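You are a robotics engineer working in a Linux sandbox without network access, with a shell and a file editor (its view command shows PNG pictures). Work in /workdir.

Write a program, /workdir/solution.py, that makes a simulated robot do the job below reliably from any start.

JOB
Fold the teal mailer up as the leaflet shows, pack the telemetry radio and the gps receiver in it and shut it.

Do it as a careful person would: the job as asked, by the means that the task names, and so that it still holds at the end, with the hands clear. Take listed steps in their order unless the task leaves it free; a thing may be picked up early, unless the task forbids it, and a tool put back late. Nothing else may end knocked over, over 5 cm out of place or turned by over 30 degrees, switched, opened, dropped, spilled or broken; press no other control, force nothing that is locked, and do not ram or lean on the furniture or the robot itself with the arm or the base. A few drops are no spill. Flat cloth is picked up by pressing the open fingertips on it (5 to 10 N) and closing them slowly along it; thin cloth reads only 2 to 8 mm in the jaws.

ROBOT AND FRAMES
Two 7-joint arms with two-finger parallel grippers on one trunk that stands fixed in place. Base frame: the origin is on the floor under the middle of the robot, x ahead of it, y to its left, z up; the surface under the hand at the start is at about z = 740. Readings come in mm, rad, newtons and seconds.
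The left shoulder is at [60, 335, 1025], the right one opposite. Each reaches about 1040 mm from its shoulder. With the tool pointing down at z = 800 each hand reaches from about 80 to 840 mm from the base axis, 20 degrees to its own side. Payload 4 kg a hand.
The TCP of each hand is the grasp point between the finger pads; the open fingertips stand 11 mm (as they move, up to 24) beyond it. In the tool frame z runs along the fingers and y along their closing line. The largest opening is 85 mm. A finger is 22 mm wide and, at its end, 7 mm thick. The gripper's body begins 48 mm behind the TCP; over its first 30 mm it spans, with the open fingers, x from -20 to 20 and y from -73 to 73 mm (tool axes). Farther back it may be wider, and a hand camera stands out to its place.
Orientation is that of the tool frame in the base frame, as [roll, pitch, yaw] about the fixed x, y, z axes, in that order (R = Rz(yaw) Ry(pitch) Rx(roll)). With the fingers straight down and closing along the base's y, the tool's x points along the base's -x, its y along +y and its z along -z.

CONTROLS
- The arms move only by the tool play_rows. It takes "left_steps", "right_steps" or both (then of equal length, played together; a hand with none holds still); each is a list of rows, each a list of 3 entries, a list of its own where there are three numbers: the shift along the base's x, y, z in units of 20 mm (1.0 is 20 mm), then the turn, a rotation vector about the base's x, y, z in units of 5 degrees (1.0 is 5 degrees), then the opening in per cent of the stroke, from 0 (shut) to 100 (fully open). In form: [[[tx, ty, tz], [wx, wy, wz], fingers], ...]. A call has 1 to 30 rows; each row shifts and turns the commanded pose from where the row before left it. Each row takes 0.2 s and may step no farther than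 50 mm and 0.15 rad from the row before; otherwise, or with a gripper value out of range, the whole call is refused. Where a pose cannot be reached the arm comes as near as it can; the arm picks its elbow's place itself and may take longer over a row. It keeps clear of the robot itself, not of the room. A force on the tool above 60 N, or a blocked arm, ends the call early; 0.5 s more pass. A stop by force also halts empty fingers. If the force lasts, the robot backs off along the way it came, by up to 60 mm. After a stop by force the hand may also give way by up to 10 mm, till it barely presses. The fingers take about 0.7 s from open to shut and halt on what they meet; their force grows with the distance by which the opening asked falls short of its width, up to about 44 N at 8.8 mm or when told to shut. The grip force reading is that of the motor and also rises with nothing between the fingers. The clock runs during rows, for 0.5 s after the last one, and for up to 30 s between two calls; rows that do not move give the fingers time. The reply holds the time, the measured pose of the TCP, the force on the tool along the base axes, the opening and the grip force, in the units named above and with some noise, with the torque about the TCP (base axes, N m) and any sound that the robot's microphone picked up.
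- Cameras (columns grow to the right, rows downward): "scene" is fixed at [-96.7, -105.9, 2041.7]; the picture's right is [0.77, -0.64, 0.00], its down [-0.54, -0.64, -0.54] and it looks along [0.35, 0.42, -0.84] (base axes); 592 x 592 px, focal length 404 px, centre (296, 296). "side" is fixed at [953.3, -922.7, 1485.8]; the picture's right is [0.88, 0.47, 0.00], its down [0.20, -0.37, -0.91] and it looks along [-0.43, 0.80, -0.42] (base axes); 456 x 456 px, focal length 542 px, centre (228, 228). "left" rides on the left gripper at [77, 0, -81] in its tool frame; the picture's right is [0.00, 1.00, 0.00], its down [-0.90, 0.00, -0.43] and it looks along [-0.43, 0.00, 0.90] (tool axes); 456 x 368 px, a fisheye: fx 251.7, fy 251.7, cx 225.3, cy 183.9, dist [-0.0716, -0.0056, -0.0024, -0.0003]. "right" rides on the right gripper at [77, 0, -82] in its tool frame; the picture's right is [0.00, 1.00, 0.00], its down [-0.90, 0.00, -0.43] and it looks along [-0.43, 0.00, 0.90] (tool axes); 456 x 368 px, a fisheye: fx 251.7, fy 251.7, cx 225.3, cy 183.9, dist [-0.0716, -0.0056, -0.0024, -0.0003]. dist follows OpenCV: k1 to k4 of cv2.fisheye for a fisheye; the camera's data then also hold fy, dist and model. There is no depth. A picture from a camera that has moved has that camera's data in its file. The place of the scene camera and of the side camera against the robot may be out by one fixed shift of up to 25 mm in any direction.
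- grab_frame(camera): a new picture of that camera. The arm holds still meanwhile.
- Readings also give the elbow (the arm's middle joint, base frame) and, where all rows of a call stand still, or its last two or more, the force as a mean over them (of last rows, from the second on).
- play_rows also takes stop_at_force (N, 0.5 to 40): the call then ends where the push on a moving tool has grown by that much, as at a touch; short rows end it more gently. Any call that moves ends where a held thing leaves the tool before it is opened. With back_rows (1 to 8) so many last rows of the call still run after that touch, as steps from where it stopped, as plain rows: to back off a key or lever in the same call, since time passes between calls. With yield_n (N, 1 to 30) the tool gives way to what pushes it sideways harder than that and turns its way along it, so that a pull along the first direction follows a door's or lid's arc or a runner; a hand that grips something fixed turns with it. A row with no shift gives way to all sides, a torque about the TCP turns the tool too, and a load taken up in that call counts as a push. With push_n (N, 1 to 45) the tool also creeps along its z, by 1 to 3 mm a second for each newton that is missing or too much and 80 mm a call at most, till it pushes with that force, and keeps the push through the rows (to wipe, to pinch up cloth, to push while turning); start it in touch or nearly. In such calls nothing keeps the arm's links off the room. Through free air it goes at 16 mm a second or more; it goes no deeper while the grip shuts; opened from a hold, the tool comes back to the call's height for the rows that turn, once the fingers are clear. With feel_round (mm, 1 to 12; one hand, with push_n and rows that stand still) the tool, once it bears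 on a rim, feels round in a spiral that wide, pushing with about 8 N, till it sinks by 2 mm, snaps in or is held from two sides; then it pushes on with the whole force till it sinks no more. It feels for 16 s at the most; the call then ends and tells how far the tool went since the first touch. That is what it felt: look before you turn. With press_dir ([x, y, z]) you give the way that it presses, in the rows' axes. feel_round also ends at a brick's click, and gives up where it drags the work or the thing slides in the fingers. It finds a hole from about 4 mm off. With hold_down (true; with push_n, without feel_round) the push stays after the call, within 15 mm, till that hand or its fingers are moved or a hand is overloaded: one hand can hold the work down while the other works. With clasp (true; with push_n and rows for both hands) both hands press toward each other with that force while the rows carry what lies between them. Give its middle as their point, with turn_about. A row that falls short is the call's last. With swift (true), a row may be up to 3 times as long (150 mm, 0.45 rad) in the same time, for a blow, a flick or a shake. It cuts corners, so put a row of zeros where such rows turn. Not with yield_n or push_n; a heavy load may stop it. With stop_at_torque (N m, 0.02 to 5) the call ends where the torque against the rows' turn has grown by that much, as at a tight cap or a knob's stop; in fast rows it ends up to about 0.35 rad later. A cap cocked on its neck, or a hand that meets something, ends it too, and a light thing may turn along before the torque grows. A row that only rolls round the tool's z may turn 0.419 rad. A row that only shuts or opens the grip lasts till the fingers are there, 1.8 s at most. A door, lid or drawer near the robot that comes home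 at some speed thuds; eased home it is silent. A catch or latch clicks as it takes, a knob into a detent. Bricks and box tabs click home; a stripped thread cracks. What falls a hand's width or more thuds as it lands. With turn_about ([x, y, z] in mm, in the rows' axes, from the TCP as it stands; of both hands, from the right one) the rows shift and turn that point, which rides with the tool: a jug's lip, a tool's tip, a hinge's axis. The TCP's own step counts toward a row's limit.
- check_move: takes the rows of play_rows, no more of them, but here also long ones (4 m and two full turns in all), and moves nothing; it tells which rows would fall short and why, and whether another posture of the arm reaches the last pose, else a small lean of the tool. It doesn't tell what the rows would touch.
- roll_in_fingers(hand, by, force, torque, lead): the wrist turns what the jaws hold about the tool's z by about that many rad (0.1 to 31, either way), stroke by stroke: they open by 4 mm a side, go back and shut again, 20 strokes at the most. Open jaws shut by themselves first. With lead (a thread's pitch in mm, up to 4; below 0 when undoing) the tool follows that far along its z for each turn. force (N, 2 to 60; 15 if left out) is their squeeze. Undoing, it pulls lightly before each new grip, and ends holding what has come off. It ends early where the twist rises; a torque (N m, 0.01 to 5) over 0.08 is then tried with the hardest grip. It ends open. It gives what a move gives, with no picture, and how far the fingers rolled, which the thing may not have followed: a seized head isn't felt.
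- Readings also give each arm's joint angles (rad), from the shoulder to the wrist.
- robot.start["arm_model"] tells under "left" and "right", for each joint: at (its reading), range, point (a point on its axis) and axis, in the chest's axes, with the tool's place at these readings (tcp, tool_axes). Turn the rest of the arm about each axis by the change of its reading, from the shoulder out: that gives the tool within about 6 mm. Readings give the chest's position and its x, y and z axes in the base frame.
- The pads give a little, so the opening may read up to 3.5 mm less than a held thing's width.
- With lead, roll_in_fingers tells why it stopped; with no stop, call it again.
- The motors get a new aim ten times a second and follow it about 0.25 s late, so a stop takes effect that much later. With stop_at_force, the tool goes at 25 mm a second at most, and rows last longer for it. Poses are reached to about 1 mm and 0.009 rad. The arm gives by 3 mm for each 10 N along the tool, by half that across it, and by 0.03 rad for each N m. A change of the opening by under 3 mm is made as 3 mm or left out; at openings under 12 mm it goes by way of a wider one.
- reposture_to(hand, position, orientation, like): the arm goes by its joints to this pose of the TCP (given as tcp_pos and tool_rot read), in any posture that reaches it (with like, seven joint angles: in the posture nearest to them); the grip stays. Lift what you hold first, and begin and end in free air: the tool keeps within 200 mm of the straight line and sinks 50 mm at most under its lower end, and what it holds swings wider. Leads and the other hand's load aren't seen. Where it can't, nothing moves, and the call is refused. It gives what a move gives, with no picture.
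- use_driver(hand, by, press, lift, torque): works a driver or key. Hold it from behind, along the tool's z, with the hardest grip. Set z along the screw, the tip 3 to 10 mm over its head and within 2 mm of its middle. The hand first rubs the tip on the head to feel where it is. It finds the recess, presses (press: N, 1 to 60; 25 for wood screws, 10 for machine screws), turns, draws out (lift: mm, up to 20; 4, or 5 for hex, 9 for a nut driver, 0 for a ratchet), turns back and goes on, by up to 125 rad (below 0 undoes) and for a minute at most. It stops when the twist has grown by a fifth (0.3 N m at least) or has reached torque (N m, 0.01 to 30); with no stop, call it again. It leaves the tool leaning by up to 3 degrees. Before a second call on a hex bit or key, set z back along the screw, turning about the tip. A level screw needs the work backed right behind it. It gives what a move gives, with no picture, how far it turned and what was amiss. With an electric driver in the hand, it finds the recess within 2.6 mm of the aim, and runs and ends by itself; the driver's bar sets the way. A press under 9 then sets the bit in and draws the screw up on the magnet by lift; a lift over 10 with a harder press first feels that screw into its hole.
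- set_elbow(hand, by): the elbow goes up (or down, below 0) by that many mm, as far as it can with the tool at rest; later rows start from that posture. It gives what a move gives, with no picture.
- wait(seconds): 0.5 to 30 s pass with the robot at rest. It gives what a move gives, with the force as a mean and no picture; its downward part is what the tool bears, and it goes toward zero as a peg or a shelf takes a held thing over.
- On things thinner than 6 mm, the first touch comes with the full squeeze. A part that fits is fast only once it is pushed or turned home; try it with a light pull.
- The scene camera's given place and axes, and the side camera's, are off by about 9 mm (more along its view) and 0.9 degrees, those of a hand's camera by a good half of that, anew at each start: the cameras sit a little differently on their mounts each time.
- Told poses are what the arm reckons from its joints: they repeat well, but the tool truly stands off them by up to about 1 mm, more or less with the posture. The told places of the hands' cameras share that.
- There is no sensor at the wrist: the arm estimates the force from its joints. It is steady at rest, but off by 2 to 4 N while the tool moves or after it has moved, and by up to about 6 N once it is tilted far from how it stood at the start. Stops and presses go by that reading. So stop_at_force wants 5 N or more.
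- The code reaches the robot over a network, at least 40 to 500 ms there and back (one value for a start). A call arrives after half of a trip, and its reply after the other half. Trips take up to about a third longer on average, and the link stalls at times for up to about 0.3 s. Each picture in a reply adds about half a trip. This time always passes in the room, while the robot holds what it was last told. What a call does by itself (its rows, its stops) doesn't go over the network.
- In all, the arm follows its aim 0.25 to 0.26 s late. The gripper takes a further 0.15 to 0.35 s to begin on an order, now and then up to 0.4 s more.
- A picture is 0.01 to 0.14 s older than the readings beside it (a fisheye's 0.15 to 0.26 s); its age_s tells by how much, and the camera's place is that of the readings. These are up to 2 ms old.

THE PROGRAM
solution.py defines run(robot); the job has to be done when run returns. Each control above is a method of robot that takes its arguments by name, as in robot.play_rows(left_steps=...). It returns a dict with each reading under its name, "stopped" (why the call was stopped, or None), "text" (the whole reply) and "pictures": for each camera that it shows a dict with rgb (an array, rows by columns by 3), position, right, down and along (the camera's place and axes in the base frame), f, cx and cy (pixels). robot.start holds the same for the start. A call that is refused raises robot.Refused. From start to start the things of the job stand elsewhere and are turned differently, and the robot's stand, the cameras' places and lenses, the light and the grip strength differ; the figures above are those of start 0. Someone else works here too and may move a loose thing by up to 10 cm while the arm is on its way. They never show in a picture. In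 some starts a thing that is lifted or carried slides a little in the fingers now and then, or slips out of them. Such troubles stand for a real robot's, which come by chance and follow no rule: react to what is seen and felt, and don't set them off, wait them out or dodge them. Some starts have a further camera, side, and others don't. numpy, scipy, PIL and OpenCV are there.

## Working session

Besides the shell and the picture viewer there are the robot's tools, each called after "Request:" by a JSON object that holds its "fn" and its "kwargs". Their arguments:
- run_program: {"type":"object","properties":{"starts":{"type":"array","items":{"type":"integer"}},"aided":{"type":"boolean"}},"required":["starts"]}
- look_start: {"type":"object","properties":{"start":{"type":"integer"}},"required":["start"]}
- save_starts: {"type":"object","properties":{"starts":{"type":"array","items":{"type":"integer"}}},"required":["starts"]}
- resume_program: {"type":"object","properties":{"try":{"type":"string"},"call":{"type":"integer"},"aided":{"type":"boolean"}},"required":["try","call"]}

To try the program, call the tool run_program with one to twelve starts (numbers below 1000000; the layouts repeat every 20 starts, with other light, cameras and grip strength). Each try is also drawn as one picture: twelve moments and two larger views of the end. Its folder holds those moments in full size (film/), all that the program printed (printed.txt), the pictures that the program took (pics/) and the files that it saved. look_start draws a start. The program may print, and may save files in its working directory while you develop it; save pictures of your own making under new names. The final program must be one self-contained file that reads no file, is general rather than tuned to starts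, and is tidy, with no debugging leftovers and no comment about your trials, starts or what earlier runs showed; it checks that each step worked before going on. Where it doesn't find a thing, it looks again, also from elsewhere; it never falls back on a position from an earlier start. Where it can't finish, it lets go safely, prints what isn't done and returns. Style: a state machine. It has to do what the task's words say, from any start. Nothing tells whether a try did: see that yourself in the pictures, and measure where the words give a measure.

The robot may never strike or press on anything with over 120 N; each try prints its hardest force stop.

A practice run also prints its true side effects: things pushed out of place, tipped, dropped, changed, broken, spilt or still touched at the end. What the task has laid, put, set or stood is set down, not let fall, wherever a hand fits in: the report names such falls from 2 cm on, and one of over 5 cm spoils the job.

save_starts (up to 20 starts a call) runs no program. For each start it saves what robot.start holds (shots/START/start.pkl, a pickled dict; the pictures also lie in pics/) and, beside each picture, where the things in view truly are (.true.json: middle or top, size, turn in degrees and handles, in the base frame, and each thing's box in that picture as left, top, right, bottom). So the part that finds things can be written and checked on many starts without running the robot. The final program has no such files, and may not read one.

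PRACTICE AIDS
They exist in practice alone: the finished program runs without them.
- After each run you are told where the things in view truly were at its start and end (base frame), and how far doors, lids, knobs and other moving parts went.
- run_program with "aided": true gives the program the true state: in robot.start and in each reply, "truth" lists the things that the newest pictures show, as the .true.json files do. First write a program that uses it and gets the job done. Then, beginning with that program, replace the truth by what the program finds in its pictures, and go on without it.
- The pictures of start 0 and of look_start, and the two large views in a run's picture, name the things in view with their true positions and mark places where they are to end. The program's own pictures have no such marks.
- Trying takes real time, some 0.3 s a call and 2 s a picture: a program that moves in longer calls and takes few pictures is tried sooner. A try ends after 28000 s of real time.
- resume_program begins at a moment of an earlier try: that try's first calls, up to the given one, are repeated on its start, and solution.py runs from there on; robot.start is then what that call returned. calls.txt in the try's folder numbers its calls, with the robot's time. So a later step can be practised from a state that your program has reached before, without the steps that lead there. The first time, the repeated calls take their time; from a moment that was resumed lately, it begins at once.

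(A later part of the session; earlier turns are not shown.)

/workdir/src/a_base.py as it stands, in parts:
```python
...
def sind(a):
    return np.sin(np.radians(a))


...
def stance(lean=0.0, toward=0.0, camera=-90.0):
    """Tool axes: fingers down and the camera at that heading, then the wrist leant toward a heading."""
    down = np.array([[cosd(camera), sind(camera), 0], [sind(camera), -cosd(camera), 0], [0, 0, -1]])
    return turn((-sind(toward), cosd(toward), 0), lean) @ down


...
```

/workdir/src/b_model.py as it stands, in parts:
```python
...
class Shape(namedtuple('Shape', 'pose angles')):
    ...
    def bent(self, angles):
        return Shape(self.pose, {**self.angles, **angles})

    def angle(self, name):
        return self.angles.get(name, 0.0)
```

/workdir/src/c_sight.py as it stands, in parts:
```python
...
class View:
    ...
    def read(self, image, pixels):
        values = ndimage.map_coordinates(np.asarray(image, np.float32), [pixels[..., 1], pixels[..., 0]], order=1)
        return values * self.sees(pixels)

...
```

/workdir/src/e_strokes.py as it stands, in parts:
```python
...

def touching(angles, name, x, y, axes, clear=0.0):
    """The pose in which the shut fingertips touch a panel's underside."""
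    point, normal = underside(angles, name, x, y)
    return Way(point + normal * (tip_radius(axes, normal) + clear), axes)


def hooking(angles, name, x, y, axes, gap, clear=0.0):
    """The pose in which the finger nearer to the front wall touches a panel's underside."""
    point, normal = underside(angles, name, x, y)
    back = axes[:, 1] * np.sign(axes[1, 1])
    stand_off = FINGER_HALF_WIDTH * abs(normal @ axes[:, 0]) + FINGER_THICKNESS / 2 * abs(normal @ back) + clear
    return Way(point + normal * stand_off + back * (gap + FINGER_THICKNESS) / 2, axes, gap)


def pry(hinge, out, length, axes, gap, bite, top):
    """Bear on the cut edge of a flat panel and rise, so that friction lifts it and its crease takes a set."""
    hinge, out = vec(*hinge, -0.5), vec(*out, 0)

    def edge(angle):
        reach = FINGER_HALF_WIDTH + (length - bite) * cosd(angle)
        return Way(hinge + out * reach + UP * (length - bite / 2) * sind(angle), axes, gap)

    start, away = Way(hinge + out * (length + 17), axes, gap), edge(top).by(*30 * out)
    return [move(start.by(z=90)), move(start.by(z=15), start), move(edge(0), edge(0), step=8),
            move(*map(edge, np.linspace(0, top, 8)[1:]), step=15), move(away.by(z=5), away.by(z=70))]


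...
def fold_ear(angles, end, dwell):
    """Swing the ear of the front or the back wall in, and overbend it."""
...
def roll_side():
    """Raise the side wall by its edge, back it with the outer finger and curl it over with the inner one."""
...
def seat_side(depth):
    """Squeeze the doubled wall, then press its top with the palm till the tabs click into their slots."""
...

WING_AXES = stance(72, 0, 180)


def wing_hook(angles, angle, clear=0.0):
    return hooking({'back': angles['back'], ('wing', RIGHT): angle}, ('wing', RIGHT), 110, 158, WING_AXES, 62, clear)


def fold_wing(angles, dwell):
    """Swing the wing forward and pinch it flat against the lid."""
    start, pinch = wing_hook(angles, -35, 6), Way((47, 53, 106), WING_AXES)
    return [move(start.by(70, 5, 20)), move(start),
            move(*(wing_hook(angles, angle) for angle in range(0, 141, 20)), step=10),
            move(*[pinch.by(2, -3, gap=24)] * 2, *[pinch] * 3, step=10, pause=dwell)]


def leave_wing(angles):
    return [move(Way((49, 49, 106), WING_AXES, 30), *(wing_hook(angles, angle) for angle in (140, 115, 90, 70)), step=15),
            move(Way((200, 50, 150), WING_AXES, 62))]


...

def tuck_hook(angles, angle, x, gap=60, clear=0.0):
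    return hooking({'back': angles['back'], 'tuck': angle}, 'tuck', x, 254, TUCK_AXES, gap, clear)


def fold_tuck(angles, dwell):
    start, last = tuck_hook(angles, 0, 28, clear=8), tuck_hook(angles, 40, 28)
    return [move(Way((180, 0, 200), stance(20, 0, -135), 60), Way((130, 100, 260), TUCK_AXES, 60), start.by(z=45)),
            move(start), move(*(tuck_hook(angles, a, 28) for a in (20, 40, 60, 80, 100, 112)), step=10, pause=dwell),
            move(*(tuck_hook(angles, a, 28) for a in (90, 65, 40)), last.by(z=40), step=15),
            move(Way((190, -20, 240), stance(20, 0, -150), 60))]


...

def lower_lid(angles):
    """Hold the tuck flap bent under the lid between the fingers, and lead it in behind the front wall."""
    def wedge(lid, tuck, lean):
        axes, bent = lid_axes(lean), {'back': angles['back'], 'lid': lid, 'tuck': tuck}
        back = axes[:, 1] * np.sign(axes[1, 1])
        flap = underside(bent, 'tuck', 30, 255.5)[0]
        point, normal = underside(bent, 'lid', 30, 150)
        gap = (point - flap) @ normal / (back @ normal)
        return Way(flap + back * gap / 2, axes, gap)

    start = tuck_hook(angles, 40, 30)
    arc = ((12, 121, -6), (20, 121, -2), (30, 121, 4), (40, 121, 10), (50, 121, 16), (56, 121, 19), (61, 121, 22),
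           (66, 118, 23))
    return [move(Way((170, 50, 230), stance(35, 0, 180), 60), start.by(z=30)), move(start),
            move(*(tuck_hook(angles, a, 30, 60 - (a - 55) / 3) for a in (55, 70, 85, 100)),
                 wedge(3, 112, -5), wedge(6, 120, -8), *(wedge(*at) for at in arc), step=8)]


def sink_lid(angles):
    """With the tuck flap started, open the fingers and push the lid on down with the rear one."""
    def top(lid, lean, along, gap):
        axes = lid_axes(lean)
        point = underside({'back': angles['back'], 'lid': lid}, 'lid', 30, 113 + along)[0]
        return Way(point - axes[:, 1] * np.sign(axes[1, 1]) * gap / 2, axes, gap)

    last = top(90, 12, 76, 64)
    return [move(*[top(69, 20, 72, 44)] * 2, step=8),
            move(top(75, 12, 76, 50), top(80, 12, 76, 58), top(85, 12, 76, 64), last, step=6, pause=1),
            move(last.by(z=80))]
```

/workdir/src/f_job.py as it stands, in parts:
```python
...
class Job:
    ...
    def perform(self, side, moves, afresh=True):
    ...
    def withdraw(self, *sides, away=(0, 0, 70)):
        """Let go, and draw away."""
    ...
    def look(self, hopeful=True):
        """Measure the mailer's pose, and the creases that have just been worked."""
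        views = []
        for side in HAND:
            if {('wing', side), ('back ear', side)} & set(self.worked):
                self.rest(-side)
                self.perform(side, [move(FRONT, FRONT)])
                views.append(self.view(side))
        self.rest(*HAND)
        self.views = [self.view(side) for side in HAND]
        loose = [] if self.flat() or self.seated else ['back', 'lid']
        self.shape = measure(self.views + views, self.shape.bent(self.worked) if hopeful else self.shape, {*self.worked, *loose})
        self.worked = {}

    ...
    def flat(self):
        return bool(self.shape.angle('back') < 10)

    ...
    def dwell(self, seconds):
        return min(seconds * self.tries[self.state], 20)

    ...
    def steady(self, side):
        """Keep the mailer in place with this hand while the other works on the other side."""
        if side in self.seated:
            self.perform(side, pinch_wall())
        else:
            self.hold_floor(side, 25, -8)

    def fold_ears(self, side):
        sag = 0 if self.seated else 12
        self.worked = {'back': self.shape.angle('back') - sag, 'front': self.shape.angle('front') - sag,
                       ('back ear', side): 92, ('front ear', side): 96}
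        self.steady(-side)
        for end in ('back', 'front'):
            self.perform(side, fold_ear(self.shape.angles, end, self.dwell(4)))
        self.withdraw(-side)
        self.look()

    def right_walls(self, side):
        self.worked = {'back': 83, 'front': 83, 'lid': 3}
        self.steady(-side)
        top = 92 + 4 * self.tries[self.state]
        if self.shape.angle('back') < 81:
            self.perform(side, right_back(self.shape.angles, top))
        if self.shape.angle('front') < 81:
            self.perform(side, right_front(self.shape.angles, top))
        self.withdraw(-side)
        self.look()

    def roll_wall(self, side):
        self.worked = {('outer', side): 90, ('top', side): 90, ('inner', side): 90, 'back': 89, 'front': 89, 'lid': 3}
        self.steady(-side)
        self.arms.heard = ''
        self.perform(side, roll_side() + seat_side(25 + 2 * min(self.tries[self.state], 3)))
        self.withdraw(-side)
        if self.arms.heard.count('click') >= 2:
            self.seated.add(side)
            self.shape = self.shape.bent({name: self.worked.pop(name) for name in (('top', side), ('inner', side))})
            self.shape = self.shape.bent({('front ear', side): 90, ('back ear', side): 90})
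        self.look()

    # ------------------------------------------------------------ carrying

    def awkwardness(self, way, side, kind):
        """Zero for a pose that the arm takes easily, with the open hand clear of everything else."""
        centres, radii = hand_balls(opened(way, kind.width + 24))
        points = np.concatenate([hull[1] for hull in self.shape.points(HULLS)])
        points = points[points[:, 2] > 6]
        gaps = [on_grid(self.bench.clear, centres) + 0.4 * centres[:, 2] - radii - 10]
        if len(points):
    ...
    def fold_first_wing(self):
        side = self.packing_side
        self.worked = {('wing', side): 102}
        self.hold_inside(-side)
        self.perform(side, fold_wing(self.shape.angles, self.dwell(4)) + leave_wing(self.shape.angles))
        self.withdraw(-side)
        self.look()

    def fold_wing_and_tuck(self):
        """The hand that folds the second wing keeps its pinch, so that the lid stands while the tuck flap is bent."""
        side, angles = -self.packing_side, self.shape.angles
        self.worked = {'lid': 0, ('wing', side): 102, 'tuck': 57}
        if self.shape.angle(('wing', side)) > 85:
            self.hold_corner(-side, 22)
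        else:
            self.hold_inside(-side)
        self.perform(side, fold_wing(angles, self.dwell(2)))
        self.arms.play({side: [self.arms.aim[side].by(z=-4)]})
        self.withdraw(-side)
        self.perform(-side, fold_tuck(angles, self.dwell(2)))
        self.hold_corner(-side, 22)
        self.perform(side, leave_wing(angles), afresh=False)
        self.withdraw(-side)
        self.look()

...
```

```bash
cd /workdir && ./ll 3 150; ./ll 2 130 | grep -E "heard|look|#2[0-9]* [lr]\(-?8[0-9],2" ; ./ll 1 140
```

```text
resumed 77 ('raise_front',)
    #78 r(130,-10,140) F(0,2,0) w0.0 RBE=-5 B=78 LBE=-5 T=19 |0,0,0
    #79 r(55,8,66) F(1,1,0) w0.0  |0,0,0
    #84 l(-14,-131,88) F(0,-1,-1) w69.9  |0,0,0
    #85 l(-14,-130,15) F(-1,0,-1) w69.9  |-1,0,0
    #86 l(-14,-129,0) F(1,0,-1) w69.9  |-1,0,0
    #87 l(-15,-117,0) F(-2,-12,2) w69.9  |-1,6,-1
    #88 l(-15,-117,0) F(-2,-12,1) w69.9  |-1,6,-1
    #89 l(-15,-116,4) F(-1,-13,0) w69.5 F=3 |-1,7,-1
    #90 l(-15,-115,8) F(-4,-12,-3) w69.5 F=7 |-1,8,-1
    #91 l(-16,-114,13) F(-3,-10,-1) w69.5 F=12 |-1,8,-1
    #92 l(-14,-106,21) F(0,-2,-1) w69.9 F=0 |-1,8,-1
    #93 l(-14,-103,26) F(-1,-3,0) w69.9  |-1,8,-1
    #94 l(-14,-101,31) F(-2,-2,-1) w69.9  |-1,8,-1
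    #95 l(-14,-97,35) F(-2,-3,0) w69.9  |-1,8,-1
    #96 l(-14,-128,40) F(1,-1,0) w69.9  |-1,8,-1
    #97 l(-14,-128,105) F(1,-1,-1) w69.9  |-1,8,-1
  look pose(-0.2,502.8,-1.7) err(0.1,-0.6,0.0) F=-4/0? cpu1.3
#101 211s bend front 
    #102 r(131,-10,141) F(2,0,0) w0.0  |0,0,0
    #103 r(55,8,66) F(0,0,0) w0.0  |0,0,0
    #108 l(-14,-129,90) F(0,-1,0) w69.9  |-1,1,0
    #109 l(-14,-130,15) F(2,1,2) w69.9  |-1,1,0
    #110 l(-14,-130,0) F(-2,0,2) w69.9  |-1,1,0
    #111 l(-13,-118,0) F(-2,-14,4) w70.3  |-1,6,-1
    #112 l(-13,-117,0) F(-2,-14,4) w70.3  |-1,6,-1
    #113 l(-14,-116,3) F(0,-11,-1) w69.5 F=2 |-2,7,-1
    #114 l(-14,-116,8) F(-3,-10,-2) w69.5 F=7 |-2,7,-1
    #115 l(-14,-115,12) F(0,-12,-1) w69.5 F=12 |-2,7,-1
    #116 l(-14,-113,17) F(-1,-10,-3) w69.5 F=16 |-2,8,-1
    #117 l(-14,-112,22) F(-4,-12,-3) w69.5 F=21 |-2,8,-1
    #118 l(-14,-109,27) F(-3,-14,0) w69.9 F=27 |-2,8,-1
    #119 l(-14,-106,32) F(-3,-12,1) w69.9 F=33 |-2,8,-1
    #120 l(-13,-129,38) F(1,-2,-2) w69.9 F=10 |-2,8,-1
    #121 l(-13,-129,104) F(0,-4,-3) w69.9  |-2,8,-1
  look pose(-1.3,506.7,-2.9) err(-0.2,-0.3,-0.1) F=11/10? cpu1.2
#125 251s raise front 
  look pose(-1.8,510.4,-5.0) err(-0.2,-0.4,0.0) F=83/83? cpu1.3
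#141 292s bend inner right 
final 292s B=77 F=83 LBE=-5 LFE=-4 LI=0 LID=0 LO=0 LT=0 LW=0 RBE=-5 RFE=-4 RI=0 RO=0 RT=0 RW=0 T=19
    #201 l(-85,2,25) F(-1,2,8) w9.2 LI=122 LT=57 |0,1,0
    #203 l(-84,25,32) F(5,1,4) w16.1 LT=47 |-1,3,-1
    #204 l(-83,25,17) F(2,-4,30) w16.3 LI=100 LT=72 |-1,3,-1
    #205 l(-86,25,17) F(-1,-4,39) w9.6 LI=110 LT=70 |-1,3,-1
    #206 l(-85,24,16) F(-1,-4,30) w16.1 LI=99 LT=79 |-2,3,0 heard: click, click
    #207 l(-85,24,15) F(-2,-7,41) w16.1 LI=93 LT=86 B=86 |-2,3,0
  look pose(-91.8,505.7,5.9) err(0.4,0.5,0.0) F=88/87? B=88/87 LID=0/1 LO=89/89 cpu1.3
  look pose(-92.3,505.0,5.6) err(0.1,1.2,-0.0) F=89/89? B=89/88 RFE=95/95? RBE=92/95 cpu0.8
    #242 r(85,2,28) F(2,0,10) w9.2 RI=123 RT=55 |0,-1,0
    #244 r(84,25,32) F(-4,-2,1) w16.1 RI=126 RT=42 |2,0,0
    #245 r(83,25,17) F(0,-6,26) w16.1 RI=99 RT=73 |1,-1,0
    #246 r(85,25,17) F(0,-5,28) w9.6 RI=109 RT=70 |0,-1,0
    #247 r(83,26,16) F(-1,-4,24) w16.1 RI=94 RT=86 |0,-1,0 heard: click, click
    #248 r(83,27,15) F(1,-6,32) w16.1 RI=91 RT=89 |0,-1,0
  look pose(-91.9,502.6,5.5) err(0.4,0.1,0.0) F=90/89? B=89/89 LID=0/0 RO=91/89 cpu1.4
resumed 294 ('fold_wing_and_tuck',)
    #295 l(36,-31,64) F(0,-1,-2) w0.0 RT=86 RI=92 RO=89 RFE=89 RBE=89 LI=96 LT=82 LO=89 LFE=89 F=89 B=90 LBE=89 LW=101 RW=-7 T=19 |0,-1,0
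    #300 r(167,127,125) F(-2,1,2) w61.9  |1,0,0
    #301 r(97,122,104) F(-1,1,1) w61.9  |1,0,0
    #302 r(108,78,105) F(2,3,0) w61.5 RW=20 LID=5 |1,0,0
    #303 r(79,60,107) F(3,1,0) w62.4 RW=97 LID=3 |1,0,0
    #304 r(56,67,107) F(2,-1,0) w61.9 RW=142 LID=-1 |1,-1,0
    #305 r(50,53,106) F(4,0,1) w7.1 RW=172 |1,0,0
    #306 r(50,53,106) F(4,0,1) w7.1  |1,0,0
    #307  |1,0,0
    #310 l(-29,110,246) F(-1,-1,0) w60.5  |-1,0,-1
    #311 l(-27,110,201) F(-1,-1,-1) w60.5  |-1,0,-1
    #312 l(-27,67,192) F(0,1,2) w60.9 LID=0 T=43 |-1,0,-1
    #313 l(-25,58,162) F(2,-2,4) w64.5 T=68 |-1,1,-1
    #314 T=65 |-1,1,-1
    #315 l(-27,78,197) F(0,0,0) w60.9 T=34 |-2,0,0
    #316 l(-27,78,238) F(0,-2,-1) w60.9  |-2,0,0
    #317 l(-189,-20,241) F(-1,0,-1) w60.9  |-2,0,0
    #318 l(-88,-32,127) F(1,-2,-3) w0.0  |-2,0,0
    #322 r(69,61,107) F(-1,1,1) w62.4 RW=113 |-2,0,-1
    #323 r(95,64,106) F(-2,2,1) w62.4 RW=103 |-2,0,-1
    #324 r(201,49,150) F(1,-1,0) w62.4  |-1,0,-1
    #327 r(192,-29,257) F(2,0,-1) w85.0  |-2,0,-1
  look pose(-2.7,503.2,-3.5) err(0.2,-0.6,0.0) LID=3/-1 T=33/34 RW=102/103 cpu0.7
#331 765s fold wing and tuck 
    #332 l(-89,-32,126) F(0,-1,-2) w0.0  |0,1,0
    #337 r(168,127,124) F(-2,1,1) w62.4  |0,1,0
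    #338 r(97,122,104) F(-1,0,0) w62.4  |0,1,0
    #339 r(107,77,107) F(-1,-1,0) w62.4  |0,1,0
    #340 r(76,60,107) F(0,1,1) w62.4  |0,1,0
    #341 r(57,68,107) F(1,0,0) w62.4 RW=139 LID=-1 |0,1,0
    #342 r(49,54,107) F(4,0,2) w7.1 RW=172 |0,1,0
    #343 r(49,54,107) F(4,0,2) w7.1  |0,1,0
    #344  |0,1,0
    #347 l(-29,110,245) F(0,-2,-1) w60.1  |-2,1,0
    #348 l(-27,110,201) F(1,-2,-1) w59.6  |-2,1,0
    #349 l(-27,67,191) F(0,1,-1) w59.6 T=47 |-2,1,0
    #350 l(-27,58,161) F(1,0,4) w60.5 T=105 |-2,1,0
    #351  |-2,1,0
    #352 l(-28,77,197) F(0,-1,1) w59.6 T=60 |-2,1,0
    #353 l(-27,77,238) F(-1,0,-1) w59.6  |-2,1,0
    #354 l(-190,-21,241) F(-1,0,0) w59.6  |-2,1,0
    #355 l(-89,-32,126) F(1,1,-2) w0.0  |-2,1,0
    #359 r(68,62,107) F(1,1,1) w61.9 RW=112 |-2,1,0
    #360 r(93,64,107) F(0,0,0) w61.9 RW=103 |-2,1,0
    #361 r(200,50,151) F(-2,0,1) w61.9  |-2,2,0
    #364 r(191,-28,257) F(1,0,0) w84.8  |-2,1,0
  look pose(-4.3,504.0,-3.9) err(0.3,-0.5,-0.3) LID=3/-1 T=58/60 RW=102/103 cpu0.8
#368 842s shut lid 
    #369 r(90,-33,129) F(1,-1,0) w0.0  |0,0,0
    #374 l(-31,77,227) F(1,0,-1) w60.5  |0,1,0
    #375 l(-30,78,198) F(1,0,0) w60.5  |0,1,0
    #376 l(-30,-17,80) F(2,-2,3) w48.3 LID=63 T=107 |0,7,-3
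    #378 r(175,-16,109) F(0,0,0) w0.0 LID=66 T=104 |-1,11,-3
    #380 l(-30,-28,83) F(-1,0,-2) w42.0  |0,1,0
    #381 l(-30,-50,59) F(0,-1,1) w64.5 LID=86 T=92 |0,-4,2
    #382  |0,-4,2
    #383 l(-29,-50,138) F(2,-1,1) w64.0  |-1,-4,2
  look pose(-4.9,498.9,-1.8) err(0.4,-1.1,0.2) LID=85/87? T=89/92? cpu0.4
#386 882s press lid 
    #387 l(1,-36,106) F(1,0,-1) w0.0  |0,1,0
  look pose(-4.8,499.3,-1.9) err(0.5,-0.7,0.1) LID=90/91? cpu0.4
#393 900s END 
final 900s B=91 F=89 LBE=89 LFE=89 LI=96 LID=91 LO=89 LT=82 LW=100 RBE=89 RFE=89 RI=92 RO=89 RT=86 RW=103 T=88
```

```bash
cd /workdir && cat > dev/ed.py <<'E'
class F:
    def __init__(s,name): s.p='/workdir/'+name; s.s=open(s.p).read()
    def __enter__(s): return s
    def __exit__(s,*a):
        if not a[0]: open(s.p,'w').write(s.s)
    def rep(s,a,b):
        assert s.s.count(a)==1,(s.s.count(a),a); s.s=s.s.replace(a,b)
    def between(s,a,b,new):
        i=s.s.index(a); j=s.s.index(b,i) if b else len(s.s); s.s=s.s[:i]+new+s.s[j:]
E
PYTHONPATH=dev python3 - <<'E'
from ed import F
with F('src/e_strokes.py') as f:
    f.rep("hinge, out = vec(*hinge, -0.5), vec(*out, 0)","hinge, out = vec(*hinge, -2.3), vec(*out, 0)")
    f.rep("return Way(hinge + out * reach + UP * (length - bite / 2) * sind(angle), axes, gap)","return Way(hinge + out * reach + UP * (length - bite / 2 + 2) * sind(angle), axes, gap)")
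    f.rep('''    return hooking({'back': angles['back'], ('wing', RIGHT): angle}, ('wing', RIGHT), 110, 158, WING_AXES, 62, clear)''',
          '''    return hooking({'back': UPRIGHT, ('wing', RIGHT): angle}, ('wing', RIGHT), 110, 158, WING_AXES, 62, clear)''')
    f.rep("WING_AXES = stance(72, 0, 180)","UPRIGHT = 89.5\nWING_AXES = stance(72, 0, 180)")
    f.s=f.s.replace("angles['back'], 'tuck': angle}, 'tuck', x, 254","UPRIGHT, 'tuck': angle}, 'tuck', x, 254").replace("{'back': angles['back'], 'lid'","{'back': UPRIGHT, 'lid'")
    for n in('wing_hook','fold_wing','tuck_hook','fold_tuck'): f.s=f.s.replace(n+'(angles, ',n+'(')
    for n in('leave_wing','lower_lid','sink_lid'): f.s=f.s.replace(n+'(angles)',n+'()')
with F('src/f_job.py') as f:
    f.s=f.s.replace('fold_wing(self.shape.angles, ','fold_wing(').replace('fold_wing(angles, ','fold_wing(').replace('fold_tuck(angles, ','fold_tuck(')
    for n in('leave_wing','lower_lid','sink_lid'): f.s=f.s.replace(n+'(angles)',n+'()').replace(n+'(self.shape.angles)',n+'()')
    f.rep("side, angles = -self.packing_side, self.shape.angles","side = -self.packing_side")
    f.rep("loose = [] if self.flat() or self.seated else ['back', 'lid']","loose = [] if self.flat() else ['lid'] if self.seated else ['back', 'lid']")
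    f.rep("self.worked = {'lid': 0, ('wing', side): 102, 'tuck': 57}","self.worked = {('wing', side): 102, 'tuck': 57}")
    f.between("    def fold_ears(self","    def right_walls",'''    def fold_ears(self, side):
        self.worked = {('back ear', side): 92, ('front ear', side): 96}
        if not self.seated:
            self.worked.update({end: self.shape.angle(end) - 12 for end in ('back', 'front')})
        self.steady(-side)
        for end in ('back', 'front'):
            self.perform(side, fold_ear(self.shape.angles, end, self.dwell(4)))
        self.withdraw(-side)
        self.look()

''')
    f.between("    def roll_wall(self","    # ------------------------------------------------------------ carrying",'''    def roll_wall(self, side):
        self.worked = {(name, side): 90 for name in ('outer', 'top', 'inner')}
        self.steady(-side)
        self.arms.heard = ''
        self.perform(side, roll_side() + seat_side(25 + 2 * min(self.tries[self.state], 3)))
        if self.arms.heard.count('click') >= 2:
            self.seated.add(side)
            square = 'front', 'back', ('front ear', side), ('back ear', side), *self.worked
            self.shape, self.worked = self.shape.bent(dict.fromkeys(square, UPRIGHT)), {}
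        self.withdraw(-side)
        self.look()

''')
E
grep -n "angles" src/e_strokes.py | sed -n 1,40p | cut -c1-120 | tail -12; FAST=1 python3 dev/dry2.py 9 && ./dv "verbose=('shut_lid','press_lid')"
```

```text
20:def touching(angles, name, x, y, axes, clear=0.0):
22:    point, normal = underside(angles, name, x, y)
26:def hooking(angles, name, x, y, axes, gap, clear=0.0):
28:    point, normal = underside(angles, name, x, y)
100:def fold_ear(angles, end, dwell):
106:            return touching({**angles, name: angle}, name, 117, -76, stance(8), clear)
107:        return touching({**angles, name: angle}, name, 117, 72, stance(max(38, 48 - angle / 8), 10 - angle / 3), cle
117:def right_back(angles, top):
123:    start, last = face(min(angles['back'] - 4, 72), 10), face(76)
129:def right_front(angles, top):
133:    start, last = face(min(angles['front'] - 6, 70), 8), face(74)
start [-51.8 492.2  -6.5] lid 1 [ 40. 380.   0.] wall [  0. 495.   0.] [array([-351. ,  587. ,   18.4]), array([283.3, 532.4,   0. ])]
The mailer is folded, packed and shut.
slides 2 time 596.0 calls 229
```

Request:
{"fn": "run_program", "kwargs": {"starts": [0,1,3,6,7,8], "aided": true}}

```text
start 0: the program ran to its end; ended at 818 s after 393 calls; force stops 0; side effects: none; picture: runs/040_start0/film.png
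truly, at the start (base frame, mm): teal mailer middle [433.0, -46.0, 741.0], turned -42.0 degrees; telemetry radio middle [450.0, 255.0, 748.0], turned 165.0 degrees; teal mailer inside top [436.0, -43.0, 743.0], turned -42.0 degrees; gps receiver middle [362.0, -260.0, 748.0], turned -20.0 degrees; teal mailer left lid wing middle [470.0, 143.0, 741.0], turned to 0.0 degrees (shut 90.0, open 0.0); teal mailer tuck flap middle [596.0, 135.0, 741.0], turned to -0.0 degrees (shut 90.0, open 0.0); teal mailer lid middle [544.0, 77.0, 741.0], turned to -0.0 degrees (shut 90.0, open 0.0); teal mailer left back ear middle [407.0, 87.0, 741.0], turned to 0.0 degrees (shut 90.0, open 0.0); teal mailer back wall middle [489.0, 16.0, 741.0], turned to -0.0 degrees (shut 90.0, open 0.0); teal mailer right lid wing middle [617.0, 11.0, 741.0], turned to 0.0 degrees (shut 90.0, open 0.0); teal mailer right front ear middle [459.0, -180.0, 741.0], turned to -0.0 degrees (shut 90.0, open 0.0); teal mailer right inner wall middle [570.0, -169.0, 741.0], turned to 0.0 degrees (shut 90.0, open 0.0); teal mailer right wall top middle [546.0, -147.0, 741.0], turned to 0.0 degrees (shut 90.0, open 0.0); teal mailer left outer wall middle [345.0, 32.0, 741.0], turned to -0.0 degrees (shut 90.0, open 0.0); teal mailer right outer wall middle [521.0, -125.0, 741.0], turned to -0.0 degrees (shut 90.0, open 0.0); teal mailer right back ear middle [569.0, -58.0, 741.0], turned to 0.0 degrees (shut 90.0, open 0.0)
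truly, at the end (base frame, mm): teal mailer middle [491.0, -33.0, 741.0], turned -99.0 degrees; telemetry radio middle [501.0, -4.0, 751.0], turned 26.0 degrees; teal mailer inside top [494.0, -34.0, 743.0], turned -99.0 degrees; gps receiver middle [499.0, -61.0, 751.0], turned -25.0 degrees; teal mailer left wall top middle [504.0, 51.0, 801.0], turned to 87.6 degrees (shut 90.0, open 0.0); teal mailer right wall top middle [477.0, -118.0, 800.0], turned to 92.3 degrees (shut 90.0, open 0.0); teal mailer left outer wall middle [504.0, 54.0, 771.0], turned to 89.5 degrees (shut 90.0, open 0.0); teal mailer right outer wall middle [477.0, -121.0, 771.0], turned to 89.5 degrees (shut 90.0, open 0.0); teal mailer left back ear middle [533.0, 46.0, 769.0], turned to 89.5 degrees (shut 90.0, open 0.0); teal mailer left lid wing middle [502.0, 39.0, 777.0], turned to 100.7 degrees (shut 90.0, open 0.0); teal mailer left inner wall middle [503.0, 47.0, 772.0], turned to 91.7 degrees (shut 90.0, open 0.0); teal mailer right back ear middle [507.0, -122.0, 769.0], turned to 89.5 degrees (shut 90.0, open 0.0); teal mailer right lid wing middle [480.0, -105.0, 777.0], turned to 103.3 degrees (shut 90.0, open 0.0); teal mailer right inner wall middle [478.0, -114.0, 771.0], turned to 87.0 degrees (shut 90.0, open 0.0); teal mailer left front ear middle [473.0, 56.0, 770.0], turned to 89.5 degrees (shut 90.0, open 0.0); teal mailer right front ear middle [447.0, -113.0, 770.0], turned to 89.5 degrees (shut 90.0, open 0.0)
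truly, parts that move: teal mailer left lid wing turns from 90 (shut) to 0 (open) degrees: 0 at the start, 0 to 172 on the way, 100.7 at the end; teal mailer tuck flap turns from 90 (shut) to 0 (open) degrees: -0 at the start, -0 to 110.5 on the way, 88.4 at the end; teal mailer lid turns from 90 (shut) to 0 (open) degrees: -0 at the start, -0.3 to 91.1 on the way, 91.1 at the end; teal mailer left back ear turns from 90 (shut) to 0 (open) degrees: 0 at the start, -15.5 to 162.9 on the way, 89.5 at the end; teal mailer back wall turns from 90 (shut) to 0 (open) degrees: -0 at the start, -0 to 143.5 on the way, 91.2 at the end; teal mailer right lid wing turns from 90 (shut) to 0 (open) degrees: 0 at the start, -20.1 to 172 on the way, 103.3 at the end; teal mailer right front ear turns from 90 (shut) to 0 (open) degrees: -0 at the start, -16.8 to 166.2 on the way, 89.5 at the end; teal mailer right inner wall turns from 90 (shut) to 0 (open) degrees: 0 at the start, 0 to 135 on the way, 87 at the end
pack telemetry radio: the telemetry radio is not between the fingers
The mailer is folded, packed and shut.

start 1: the program ran to its end; ended at 788 s after 355 calls; force stops 0; side effects: none; picture: runs/040_start1/film.png
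truly, at the start (base frame, mm): teal mailer middle [426.0, 43.0, 741.0], turned -78.0 degrees; telemetry radio middle [511.0, 325.0, 748.0], turned -122.0 degrees; teal mailer inside top [430.0, 44.0, 743.0], turned -78.0 degrees; gps receiver middle [443.0, -304.0, 748.0], turned -109.0 degrees; teal mailer right inner wall middle [465.0, -136.0, 741.0], turned to 0.0 degrees (shut 90.0, open 0.0); teal mailer right wall top middle [458.0, -104.0, 741.0], turned to 0.0 degrees (shut 90.0, open 0.0); teal mailer right outer wall middle [451.0, -72.0, 741.0], turned to -0.0 degrees (shut 90.0, open 0.0); teal mailer right front ear middle [369.0, -81.0, 741.0], turned to -0.0 degrees (shut 90.0, open 0.0); teal mailer left wall top middle [394.0, 190.0, 741.0], turned to 0.0 degrees (shut 90.0, open 0.0); teal mailer left outer wall middle [401.0, 158.0, 741.0], turned to -0.0 degrees (shut 90.0, open 0.0); teal mailer left inner wall middle [388.0, 222.0, 741.0], turned to 0.0 degrees (shut 90.0, open 0.0); teal mailer left back ear middle [484.0, 167.0, 741.0], turned to 0.0 degrees (shut 90.0, open 0.0); teal mailer right back ear middle [530.0, -46.0, 741.0], turned to 0.0 degrees (shut 90.0, open 0.0); teal mailer left front ear middle [323.0, 132.0, 741.0], turned to -0.0 degrees (shut 90.0, open 0.0); teal mailer left lid wing middle [568.0, 174.0, 741.0], turned to 0.0 degrees (shut 90.0, open 0.0); teal mailer back wall middle [508.0, 61.0, 741.0], turned to -0.0 degrees (shut 90.0, open 0.0)
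truly, at the end (base frame, mm): teal mailer middle [501.0, 7.0, 741.0], turned -93.0 degrees; telemetry radio middle [498.0, 28.0, 751.0], turned -148.0 degrees; teal mailer inside top [505.0, 7.0, 743.0], turned -93.0 degrees; gps receiver middle [513.0, -19.0, 751.0], turned -115.0 degrees; teal mailer right wall top middle [496.0, -78.0, 800.0], turned to 91.7 degrees (shut 90.0, open 0.0); teal mailer left wall top middle [505.0, 92.0, 801.0], turned to 88.0 degrees (shut 90.0, open 0.0); teal mailer right outer wall middle [496.0, -81.0, 771.0], turned to 89.5 degrees (shut 90.0, open 0.0); teal mailer left outer wall middle [505.0, 96.0, 771.0], turned to 89.5 degrees (shut 90.0, open 0.0); teal mailer right back ear middle [526.0, -79.0, 769.0], turned to 89.5 degrees (shut 90.0, open 0.0); teal mailer right lid wing middle [498.0, -65.0, 777.0], turned to 103.3 degrees (shut 90.0, open 0.0); teal mailer left back ear middle [535.0, 91.0, 769.0], turned to 89.5 degrees (shut 90.0, open 0.0); teal mailer right inner wall middle [497.0, -74.0, 771.0], turned to 87.6 degrees (shut 90.0, open 0.0); teal mailer left lid wing middle [505.0, 80.0, 777.0], turned to 100.9 degrees (shut 90.0, open 0.0); teal mailer left inner wall middle [505.0, 88.0, 772.0], turned to 91.3 degrees (shut 90.0, open 0.0); teal mailer right front ear middle [466.0, -76.0, 770.0], turned to 89.5 degrees (shut 90.0, open 0.0); teal mailer left front ear middle [475.0, 94.0, 770.0], turned to 89.7 degrees (shut 90.0, open 0.0)
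truly, parts that move: teal mailer right inner wall turns from 90 (shut) to 0 (open) degrees: 0 at the start, 0 to 135.9 on the way, 87.6 at the end; teal mailer right wall top turns from 90 (shut) to 0 (open) degrees: 0 at the start, 0 to 93 on the way, 91.7 at the end; teal mailer right outer wall turns from 90 (shut) to 0 (open) degrees: -0 at the start, -0 to 90.5 on the way, 89.5 at the end; teal mailer right front ear turns from 90 (shut) to 0 (open) degrees: -0 at the start, -18.8 to 166.2 on the way, 89.5 at the end; teal mailer left wall top turns from 90 (shut) to 0 (open) degrees: 0 at the start, 0 to 92 on the way, 88 at the end; teal mailer left outer wall turns from 90 (shut) to 0 (open) degrees: -0 at the start, -0.1 to 91.3 on the way, 89.5 at the end; teal mailer left inner wall turns from 90 (shut) to 0 (open) degrees: 0 at the start, 0 to 132.7 on the way, 91.3 at the end; teal mailer left back ear turns from 90 (shut) to 0 (open) degrees: 0 at the start, -18 to 160.8 on the way, 89.5 at the end
The mailer is folded, packed and shut.

start 3: the program ran to its end; ended at 1128 s after 466 calls; force stops 2, the hardest at 64 N; side effects: none; picture: runs/040_start3/film.png
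truly, at the start (base frame, mm): teal mailer middle [414.0, -33.0, 741.0], turned -112.0 degrees; telemetry radio middle [481.0, 231.0, 748.0], turned -25.0 degrees; teal mailer inside top [418.0, -34.0, 743.0], turned -112.0 degrees; gps receiver middle [515.0, -328.0, 748.0], turned -179.0 degrees; teal mailer right lid wing middle [532.0, -186.0, 741.0], turned to 0.0 degrees (shut 90.0, open 0.0); teal mailer right back ear middle [450.0, -164.0, 741.0], turned to 0.0 degrees (shut 90.0, open 0.0); teal mailer right inner wall middle [346.0, -203.0, 741.0], turned to 0.0 degrees (shut 90.0, open 0.0); teal mailer right wall top middle [358.0, -173.0, 741.0], turned to 0.0 degrees (shut 90.0, open 0.0); teal mailer right outer wall middle [370.0, -142.0, 741.0], turned to -0.0 degrees (shut 90.0, open 0.0); teal mailer left inner wall middle [482.0, 137.0, 741.0], turned to 0.0 degrees (shut 90.0, open 0.0); teal mailer left wall top middle [470.0, 107.0, 741.0], turned to 0.0 degrees (shut 90.0, open 0.0); teal mailer lid middle [568.0, -94.0, 741.0], turned to -0.0 degrees (shut 90.0, open 0.0); teal mailer left outer wall middle [458.0, 77.0, 741.0], turned to -0.0 degrees (shut 90.0, open 0.0); teal mailer left front ear middle [378.0, 99.0, 741.0], turned to -0.0 degrees (shut 90.0, open 0.0); teal mailer tuck flap middle [640.0, -123.0, 741.0], turned to -0.0 degrees (shut 90.0, open 0.0); teal mailer back wall middle [492.0, -64.0, 741.0], turned to -0.0 degrees (shut 90.0, open 0.0)
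truly, at the end (base frame, mm): teal mailer middle [508.0, 5.0, 741.0], turned -87.0 degrees; teal mailer inside top [512.0, 6.0, 743.0], turned -87.0 degrees; gps receiver middle [514.0, -25.0, 751.0], turned -170.0 degrees; teal mailer left wall top middle [504.0, 91.0, 801.0], turned to 87.0 degrees (shut 90.0, open 0.0); teal mailer right wall top middle [512.0, -80.0, 800.0], turned to 91.3 degrees (shut 90.0, open 0.0); teal mailer left outer wall middle [504.0, 94.0, 771.0], turned to 89.5 degrees (shut 90.0, open 0.0); teal mailer right outer wall middle [512.0, -83.0, 771.0], turned to 89.5 degrees (shut 90.0, open 0.0); teal mailer left lid wing middle [505.0, 78.0, 778.0], turned to 102.7 degrees (shut 90.0, open 0.0); teal mailer left back ear middle [534.0, 92.0, 769.0], turned to 89.5 degrees (shut 90.0, open 0.0); teal mailer right lid wing middle [512.0, -66.0, 778.0], turned to 103.3 degrees (shut 90.0, open 0.0); teal mailer right back ear middle [542.0, -78.0, 769.0], turned to 89.5 degrees (shut 90.0, open 0.0); teal mailer left inner wall middle [505.0, 87.0, 772.0], turned to 92.3 degrees (shut 90.0, open 0.0); teal mailer right inner wall middle [512.0, -76.0, 771.0], turned to 88.0 degrees (shut 90.0, open 0.0); teal mailer left front ear middle [474.0, 89.0, 770.0], turned to 89.5 degrees (shut 90.0, open 0.0); teal mailer right front ear middle [481.0, -81.0, 770.0], turned to 89.5 degrees (shut 90.0, open 0.0); teal mailer lid middle [509.0, 5.0, 799.0], turned to 90.3 degrees (shut 90.0, open 0.0)
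truly, parts that move: teal mailer right lid wing turns from 90 (shut) to 0 (open) degrees: 0 at the start, -20.7 to 172 on the way, 103.3 at the end; teal mailer right back ear turns from 90 (shut) to 0 (open) degrees: 0 at the start, -17.5 to 166.3 on the way, 89.5 at the end; teal mailer right inner wall turns from 90 (shut) to 0 (open) degrees: 0 at the start, 0 to 145.7 on the way, 88 at the end; teal mailer right wall top turns from 90 (shut) to 0 (open) degrees: 0 at the start, -13.9 to 92.7 on the way, 91.3 at the end; teal mailer right outer wall turns from 90 (shut) to 0 (open) degrees: -0 at the start, -0 to 90.5 on the way, 89.5 at the end; teal mailer left inner wall turns from 90 (shut) to 0 (open) degrees: 0 at the start, 0 to 128.9 on the way, 92.3 at the end; teal mailer left wall top turns from 90 (shut) to 0 (open) degrees: 0 at the start, 0 to 91.6 on the way, 87 at the end; teal mailer lid turns from 90 (shut) to 0 (open) degrees: -0 at the start, -4.4 to 90.3 on the way, 90.3 at the end
raise front: stopped in row 4 (right hand): the force on the tool passed its limit at 60 N (the readings are from after the stop); the commanded pose is now the measured one
roll wall right: stopped in row 4 (right hand): the force on the tool passed its limit at 64 N (the readings are from after the stop); the commanded pose is now the measured one
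fold first wing: something lies under the fingertips
The mailer is folded, packed and shut.

start 6: the program ran to its end; ended at 845 s after 374 calls; force stops 0; side effects: none; picture: runs/040_start6/film.png
truly, at the start (base frame, mm): teal mailer middle [538.0, -125.0, 741.0], turned 57.0 degrees; telemetry radio middle [594.0, 179.0, 748.0], turned -71.0 degrees; teal mailer inside top [534.0, -122.0, 743.0], turned 57.0 degrees; gps receiver middle [558.0, -343.0, 748.0], turned -180.0 degrees; teal mailer left front ear middle [548.0, -260.0, 741.0], turned to -0.0 degrees (shut 90.0, open 0.0); teal mailer left inner wall middle [439.0, -278.0, 741.0], turned to 0.0 degrees (shut 90.0, open 0.0); teal mailer left wall top middle [456.0, -251.0, 741.0], turned to 0.0 degrees (shut 90.0, open 0.0); teal mailer left outer wall middle [474.0, -224.0, 741.0], turned to -0.0 degrees (shut 90.0, open 0.0); teal mailer front wall middle [608.0, -170.0, 741.0], turned to 0.0 degrees (shut 90.0, open 0.0); teal mailer left back ear middle [410.0, -171.0, 741.0], turned to 0.0 degrees (shut 90.0, open 0.0); teal mailer back wall middle [467.0, -79.0, 741.0], turned to -0.0 degrees (shut 90.0, open 0.0); teal mailer left lid wing middle [345.0, -117.0, 741.0], turned to 0.0 degrees (shut 90.0, open 0.0); teal mailer right front ear middle [666.0, -78.0, 741.0], turned to -0.0 degrees (shut 90.0, open 0.0); teal mailer right outer wall middle [602.0, -25.0, 741.0], turned to -0.0 degrees (shut 90.0, open 0.0); teal mailer lid middle [399.0, -35.0, 741.0], turned to -0.0 degrees (shut 90.0, open 0.0); teal mailer right back ear middle [528.0, 11.0, 741.0], turned to 0.0 degrees (shut 90.0, open 0.0)
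truly, at the end (base frame, mm): teal mailer middle [491.0, 9.0, 742.0], turned -89.0 degrees; telemetry radio middle [634.0, 228.0, 748.0], turned -109.0 degrees; teal mailer inside top [495.0, 9.0, 743.0], turned -89.0 degrees; gps receiver middle [558.0, -343.0, 748.0], turned -180.0 degrees; teal mailer left lid wing middle [544.0, 109.0, 853.0], turned to 0.2 degrees (shut 90.0, open 0.0); teal mailer right lid wing middle [552.0, -88.0, 853.0], turned to -7.3 degrees (shut 90.0, open 0.0); teal mailer tuck flap middle [539.0, 10.0, 930.0], turned to 19.4 degrees (shut 90.0, open 0.0); teal mailer left wall top middle [489.0, 94.0, 801.0], turned to 87.7 degrees (shut 90.0, open 0.0); teal mailer lid middle [547.0, 10.0, 853.0], turned to 0.7 degrees (shut 90.0, open 0.0); teal mailer right inner wall middle [495.0, -173.0, 748.0], turned to 12.7 degrees (shut 90.0, open 0.0); teal mailer left outer wall middle [489.0, 98.0, 771.0], turned to 89.5 degrees (shut 90.0, open 0.0); teal mailer left back ear middle [520.0, 95.0, 770.0], turned to 89.5 degrees (shut 90.0, open 0.0); teal mailer left inner wall middle [489.0, 90.0, 772.0], turned to 91.6 degrees (shut 90.0, open 0.0); teal mailer left front ear middle [459.0, 93.0, 769.0], turned to 89.5 degrees (shut 90.0, open 0.0); teal mailer right back ear middle [524.0, -74.0, 770.0], turned to 91.8 degrees (shut 90.0, open 0.0); teal mailer right wall top middle [495.0, -142.0, 742.0], turned to 0.1 degrees (shut 90.0, open 0.0)
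truly, parts that move: teal mailer left front ear turns from 90 (shut) to 0 (open) degrees: -0 at the start, -17.4 to 172 on the way, 89.5 at the end; teal mailer left inner wall turns from 90 (shut) to 0 (open) degrees: 0 at the start, 0 to 130.5 on the way, 91.6 at the end; teal mailer left wall top turns from 90 (shut) to 0 (open) degrees: 0 at the start, 0 to 91.9 on the way, 87.7 at the end; teal mailer left outer wall turns from 90 (shut) to 0 (open) degrees: -0 at the start, -0.1 to 91.4 on the way, 89.5 at the end; teal mailer front wall turns from 90 (shut) to 0 (open) degrees: 0 at the start, 0 to 142.6 on the way, 91.1 at the end; teal mailer left back ear turns from 90 (shut) to 0 (open) degrees: 0 at the start, -17.2 to 162.4 on the way, 89.5 at the end; teal mailer back wall turns from 90 (shut) to 0 (open) degrees: -0 at the start, -0 to 144 on the way, 88.8 at the end; teal mailer left lid wing turns from 90 (shut) to 0 (open) degrees: 0 at the start, 0 to 0.2 on the way, 0.2 at the end
Not done: "bend inner right" keeps failing, so the mailer is left unfinished.

start 7: the program ran to its end; ended at 1122 s after 484 calls; force stops 0; side effects: none; picture: runs/040_start7/film.png
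truly, at the start (base frame, mm): teal mailer middle [453.0, -107.0, 741.0], turned 140.0 degrees; telemetry radio middle [547.0, 89.0, 748.0], turned -156.0 degrees; teal mailer inside top [451.0, -110.0, 743.0], turned 140.0 degrees; gps receiver middle [495.0, -412.0, 748.0], turned 122.0 degrees; teal mailer left lid wing middle [422.0, -297.0, 741.0], turned to 0.0 degrees (shut 90.0, open 0.0); teal mailer left back ear middle [484.0, -239.0, 741.0], turned to 0.0 degrees (shut 90.0, open 0.0); teal mailer right front ear middle [423.0, 26.0, 741.0], turned to -0.0 degrees (shut 90.0, open 0.0); teal mailer left inner wall middle [593.0, -224.0, 741.0], turned to 0.0 degrees (shut 90.0, open 0.0); teal mailer left wall top middle [569.0, -204.0, 741.0], turned to 0.0 degrees (shut 90.0, open 0.0); teal mailer tuck flap middle [296.0, -293.0, 741.0], turned to -0.0 degrees (shut 90.0, open 0.0); teal mailer lid middle [347.0, -233.0, 741.0], turned to -0.0 degrees (shut 90.0, open 0.0); teal mailer left outer wall middle [544.0, -183.0, 741.0], turned to -0.0 degrees (shut 90.0, open 0.0); teal mailer front wall middle [507.0, -43.0, 741.0], turned to 0.0 degrees (shut 90.0, open 0.0); teal mailer right outer wall middle [363.0, -31.0, 741.0], turned to -0.0 degrees (shut 90.0, open 0.0); teal mailer right wall top middle [338.0, -10.0, 741.0], turned to 0.0 degrees (shut 90.0, open 0.0); teal mailer right inner wall middle [313.0, 11.0, 741.0], turned to 0.0 degrees (shut 90.0, open 0.0)
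truly, at the end (base frame, mm): teal mailer middle [502.0, 7.0, 741.0], turned -95.0 degrees; telemetry radio middle [499.0, 27.0, 751.0], turned -150.0 degrees; teal mailer inside top [506.0, 6.0, 743.0], turned -95.0 degrees; gps receiver middle [513.0, -22.0, 751.0], turned 114.0 degrees; teal mailer left wall top middle [509.0, 92.0, 801.0], turned to 88.9 degrees (shut 90.0, open 0.0); teal mailer right wall top middle [495.0, -78.0, 800.0], turned to 90.9 degrees (shut 90.0, open 0.0); teal mailer left outer wall middle [510.0, 95.0, 771.0], turned to 89.5 degrees (shut 90.0, open 0.0); teal mailer right outer wall middle [495.0, -82.0, 771.0], turned to 89.5 degrees (shut 90.0, open 0.0); teal mailer left back ear middle [539.0, 89.0, 769.0], turned to 89.5 degrees (shut 90.0, open 0.0); teal mailer left lid wing middle [509.0, 79.0, 777.0], turned to 100.9 degrees (shut 90.0, open 0.0); teal mailer left inner wall middle [509.0, 88.0, 772.0], turned to 90.4 degrees (shut 90.0, open 0.0); teal mailer right back ear middle [525.0, -81.0, 769.0], turned to 89.6 degrees (shut 90.0, open 0.0); teal mailer right lid wing middle [497.0, -65.0, 777.0], turned to 103.3 degrees (shut 90.0, open 0.0); teal mailer right inner wall middle [496.0, -74.0, 771.0], turned to 88.4 degrees (shut 90.0, open 0.0); teal mailer left front ear middle [479.0, 94.0, 770.0], turned to 89.5 degrees (shut 90.0, open 0.0); teal mailer right front ear middle [465.0, -76.0, 770.0], turned to 89.7 degrees (shut 90.0, open 0.0)
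truly, parts that move: teal mailer left lid wing turns from 90 (shut) to 0 (open) degrees: 0 at the start, 0 to 172 on the way, 100.9 at the end; teal mailer left back ear turns from 90 (shut) to 0 (open) degrees: 0 at the start, -19.1 to 161.8 on the way, 89.5 at the end; teal mailer right front ear turns from 90 (shut) to 0 (open) degrees: -0 at the start, -17.4 to 168.5 on the way, 89.7 at the end; teal mailer left inner wall turns from 90 (shut) to 0 (open) degrees: 0 at the start, 0 to 131.7 on the way, 90.4 at the end; teal mailer left wall top turns from 90 (shut) to 0 (open) degrees: 0 at the start, 0 to 92.8 on the way, 88.9 at the end; teal mailer tuck flap turns from 90 (shut) to 0 (open) degrees: -0 at the start, -0 to 111.7 on the way, 88.3 at the end; teal mailer lid turns from 90 (shut) to 0 (open) degrees: -0 at the start, -0.7 to 91.3 on the way, 91.3 at the end; teal mailer left outer wall turns from 90 (shut) to 0 (open) degrees: -0 at the start, -0.1 to 91 on the way, 89.5 at the end
pack gps receiver: the gps receiver has slipped out of the fingers
The mailer is folded, packed and shut.

start 8: the program ran to its end; ended at 1008 s after 390 calls; force stops 0; side effects: none; picture: runs/040_start8/film.png
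truly, at the start (base frame, mm): teal mailer middle [535.0, 170.0, 741.0], turned -141.0 degrees; telemetry radio middle [590.0, 368.0, 748.0], turned 14.0 degrees; teal mailer inside top [538.0, 167.0, 743.0], turned -141.0 degrees; gps receiver middle [492.0, -306.0, 748.0], turned 169.0 degrees; teal mailer left front ear middle [568.0, 302.0, 741.0], turned to -0.0 degrees (shut 90.0, open 0.0); teal mailer front wall middle [483.0, 235.0, 741.0], turned to 0.0 degrees (shut 90.0, open 0.0); teal mailer left outer wall middle [627.0, 245.0, 741.0], turned to -0.0 degrees (shut 90.0, open 0.0); teal mailer left wall top middle [652.0, 265.0, 741.0], turned to 0.0 degrees (shut 90.0, open 0.0); teal mailer left inner wall middle [677.0, 286.0, 741.0], turned to 0.0 degrees (shut 90.0, open 0.0); teal mailer right front ear middle [399.0, 165.0, 741.0], turned to -0.0 degrees (shut 90.0, open 0.0); teal mailer left back ear middle [671.0, 175.0, 741.0], turned to 0.0 degrees (shut 90.0, open 0.0); teal mailer right lid wing middle [563.0, -21.0, 741.0], turned to 0.0 degrees (shut 90.0, open 0.0); teal mailer right back ear middle [503.0, 38.0, 741.0], turned to 0.0 degrees (shut 90.0, open 0.0); teal mailer right inner wall middle [393.0, 55.0, 741.0], turned to 0.0 degrees (shut 90.0, open 0.0); teal mailer back wall middle [588.0, 105.0, 741.0], turned to -0.0 degrees (shut 90.0, open 0.0); teal mailer right outer wall middle [444.0, 96.0, 741.0], turned to -0.0 degrees (shut 90.0, open 0.0)
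truly, at the end (base frame, mm): teal mailer middle [510.0, 5.0, 741.0], turned -92.0 degrees; telemetry radio middle [517.0, 33.0, 751.0], turned 31.0 degrees; teal mailer inside top [514.0, 5.0, 743.0], turned -92.0 degrees; gps receiver middle [522.0, -23.0, 751.0], turned -174.0 degrees; teal mailer left wall top middle [514.0, 90.0, 801.0], turned to 88.2 degrees (shut 90.0, open 0.0); teal mailer right wall top middle [507.0, -80.0, 800.0], turned to 90.9 degrees (shut 90.0, open 0.0); teal mailer left outer wall middle [514.0, 94.0, 771.0], turned to 89.5 degrees (shut 90.0, open 0.0); teal mailer right outer wall middle [506.0, -83.0, 771.0], turned to 89.5 degrees (shut 90.0, open 0.0); teal mailer left back ear middle [544.0, 89.0, 769.0], turned to 89.5 degrees (shut 90.0, open 0.0); teal mailer right back ear middle [536.0, -81.0, 769.0], turned to 89.5 degrees (shut 90.0, open 0.0); teal mailer left lid wing middle [514.0, 78.0, 777.0], turned to 101.1 degrees (shut 90.0, open 0.0); teal mailer left inner wall middle [514.0, 86.0, 772.0], turned to 91.1 degrees (shut 90.0, open 0.0); teal mailer right lid wing middle [508.0, -67.0, 777.0], turned to 103.3 degrees (shut 90.0, open 0.0); teal mailer right inner wall middle [507.0, -76.0, 771.0], turned to 88.4 degrees (shut 90.0, open 0.0); teal mailer left front ear middle [483.0, 91.0, 770.0], turned to 89.7 degrees (shut 90.0, open 0.0); teal mailer right front ear middle [476.0, -79.0, 770.0], turned to 89.5 degrees (shut 90.0, open 0.0)
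truly, parts that move: teal mailer left front ear turns from 90 (shut) to 0 (open) degrees: -0 at the start, -14.9 to 172 on the way, 89.7 at the end; teal mailer front wall turns from 90 (shut) to 0 (open) degrees: 0 at the start, -0.1 to 142 on the way, 89.3 at the end; teal mailer left outer wall turns from 90 (shut) to 0 (open) degrees: -0 at the start, -0.1 to 91.1 on the way, 89.5 at the end; teal mailer left wall top turns from 90 (shut) to 0 (open) degrees: 0 at the start, 0 to 92.2 on the way, 88.2 at the end; teal mailer left inner wall turns from 90 (shut) to 0 (open) degrees: 0 at the start, 0 to 130 on the way, 91.1 at the end; teal mailer right front ear turns from 90 (shut) to 0 (open) degrees: -0 at the start, -14.9 to 168.1 on the way, 89.5 at the end; teal mailer left back ear turns from 90 (shut) to 0 (open) degrees: 0 at the start, -21.6 to 158.4 on the way, 89.5 at the end; teal mailer right lid wing turns from 90 (shut) to 0 (open) degrees: 0 at the start, -17.8 to 172 on the way, 103.3 at the end
The mailer is folded, packed and shut.
```

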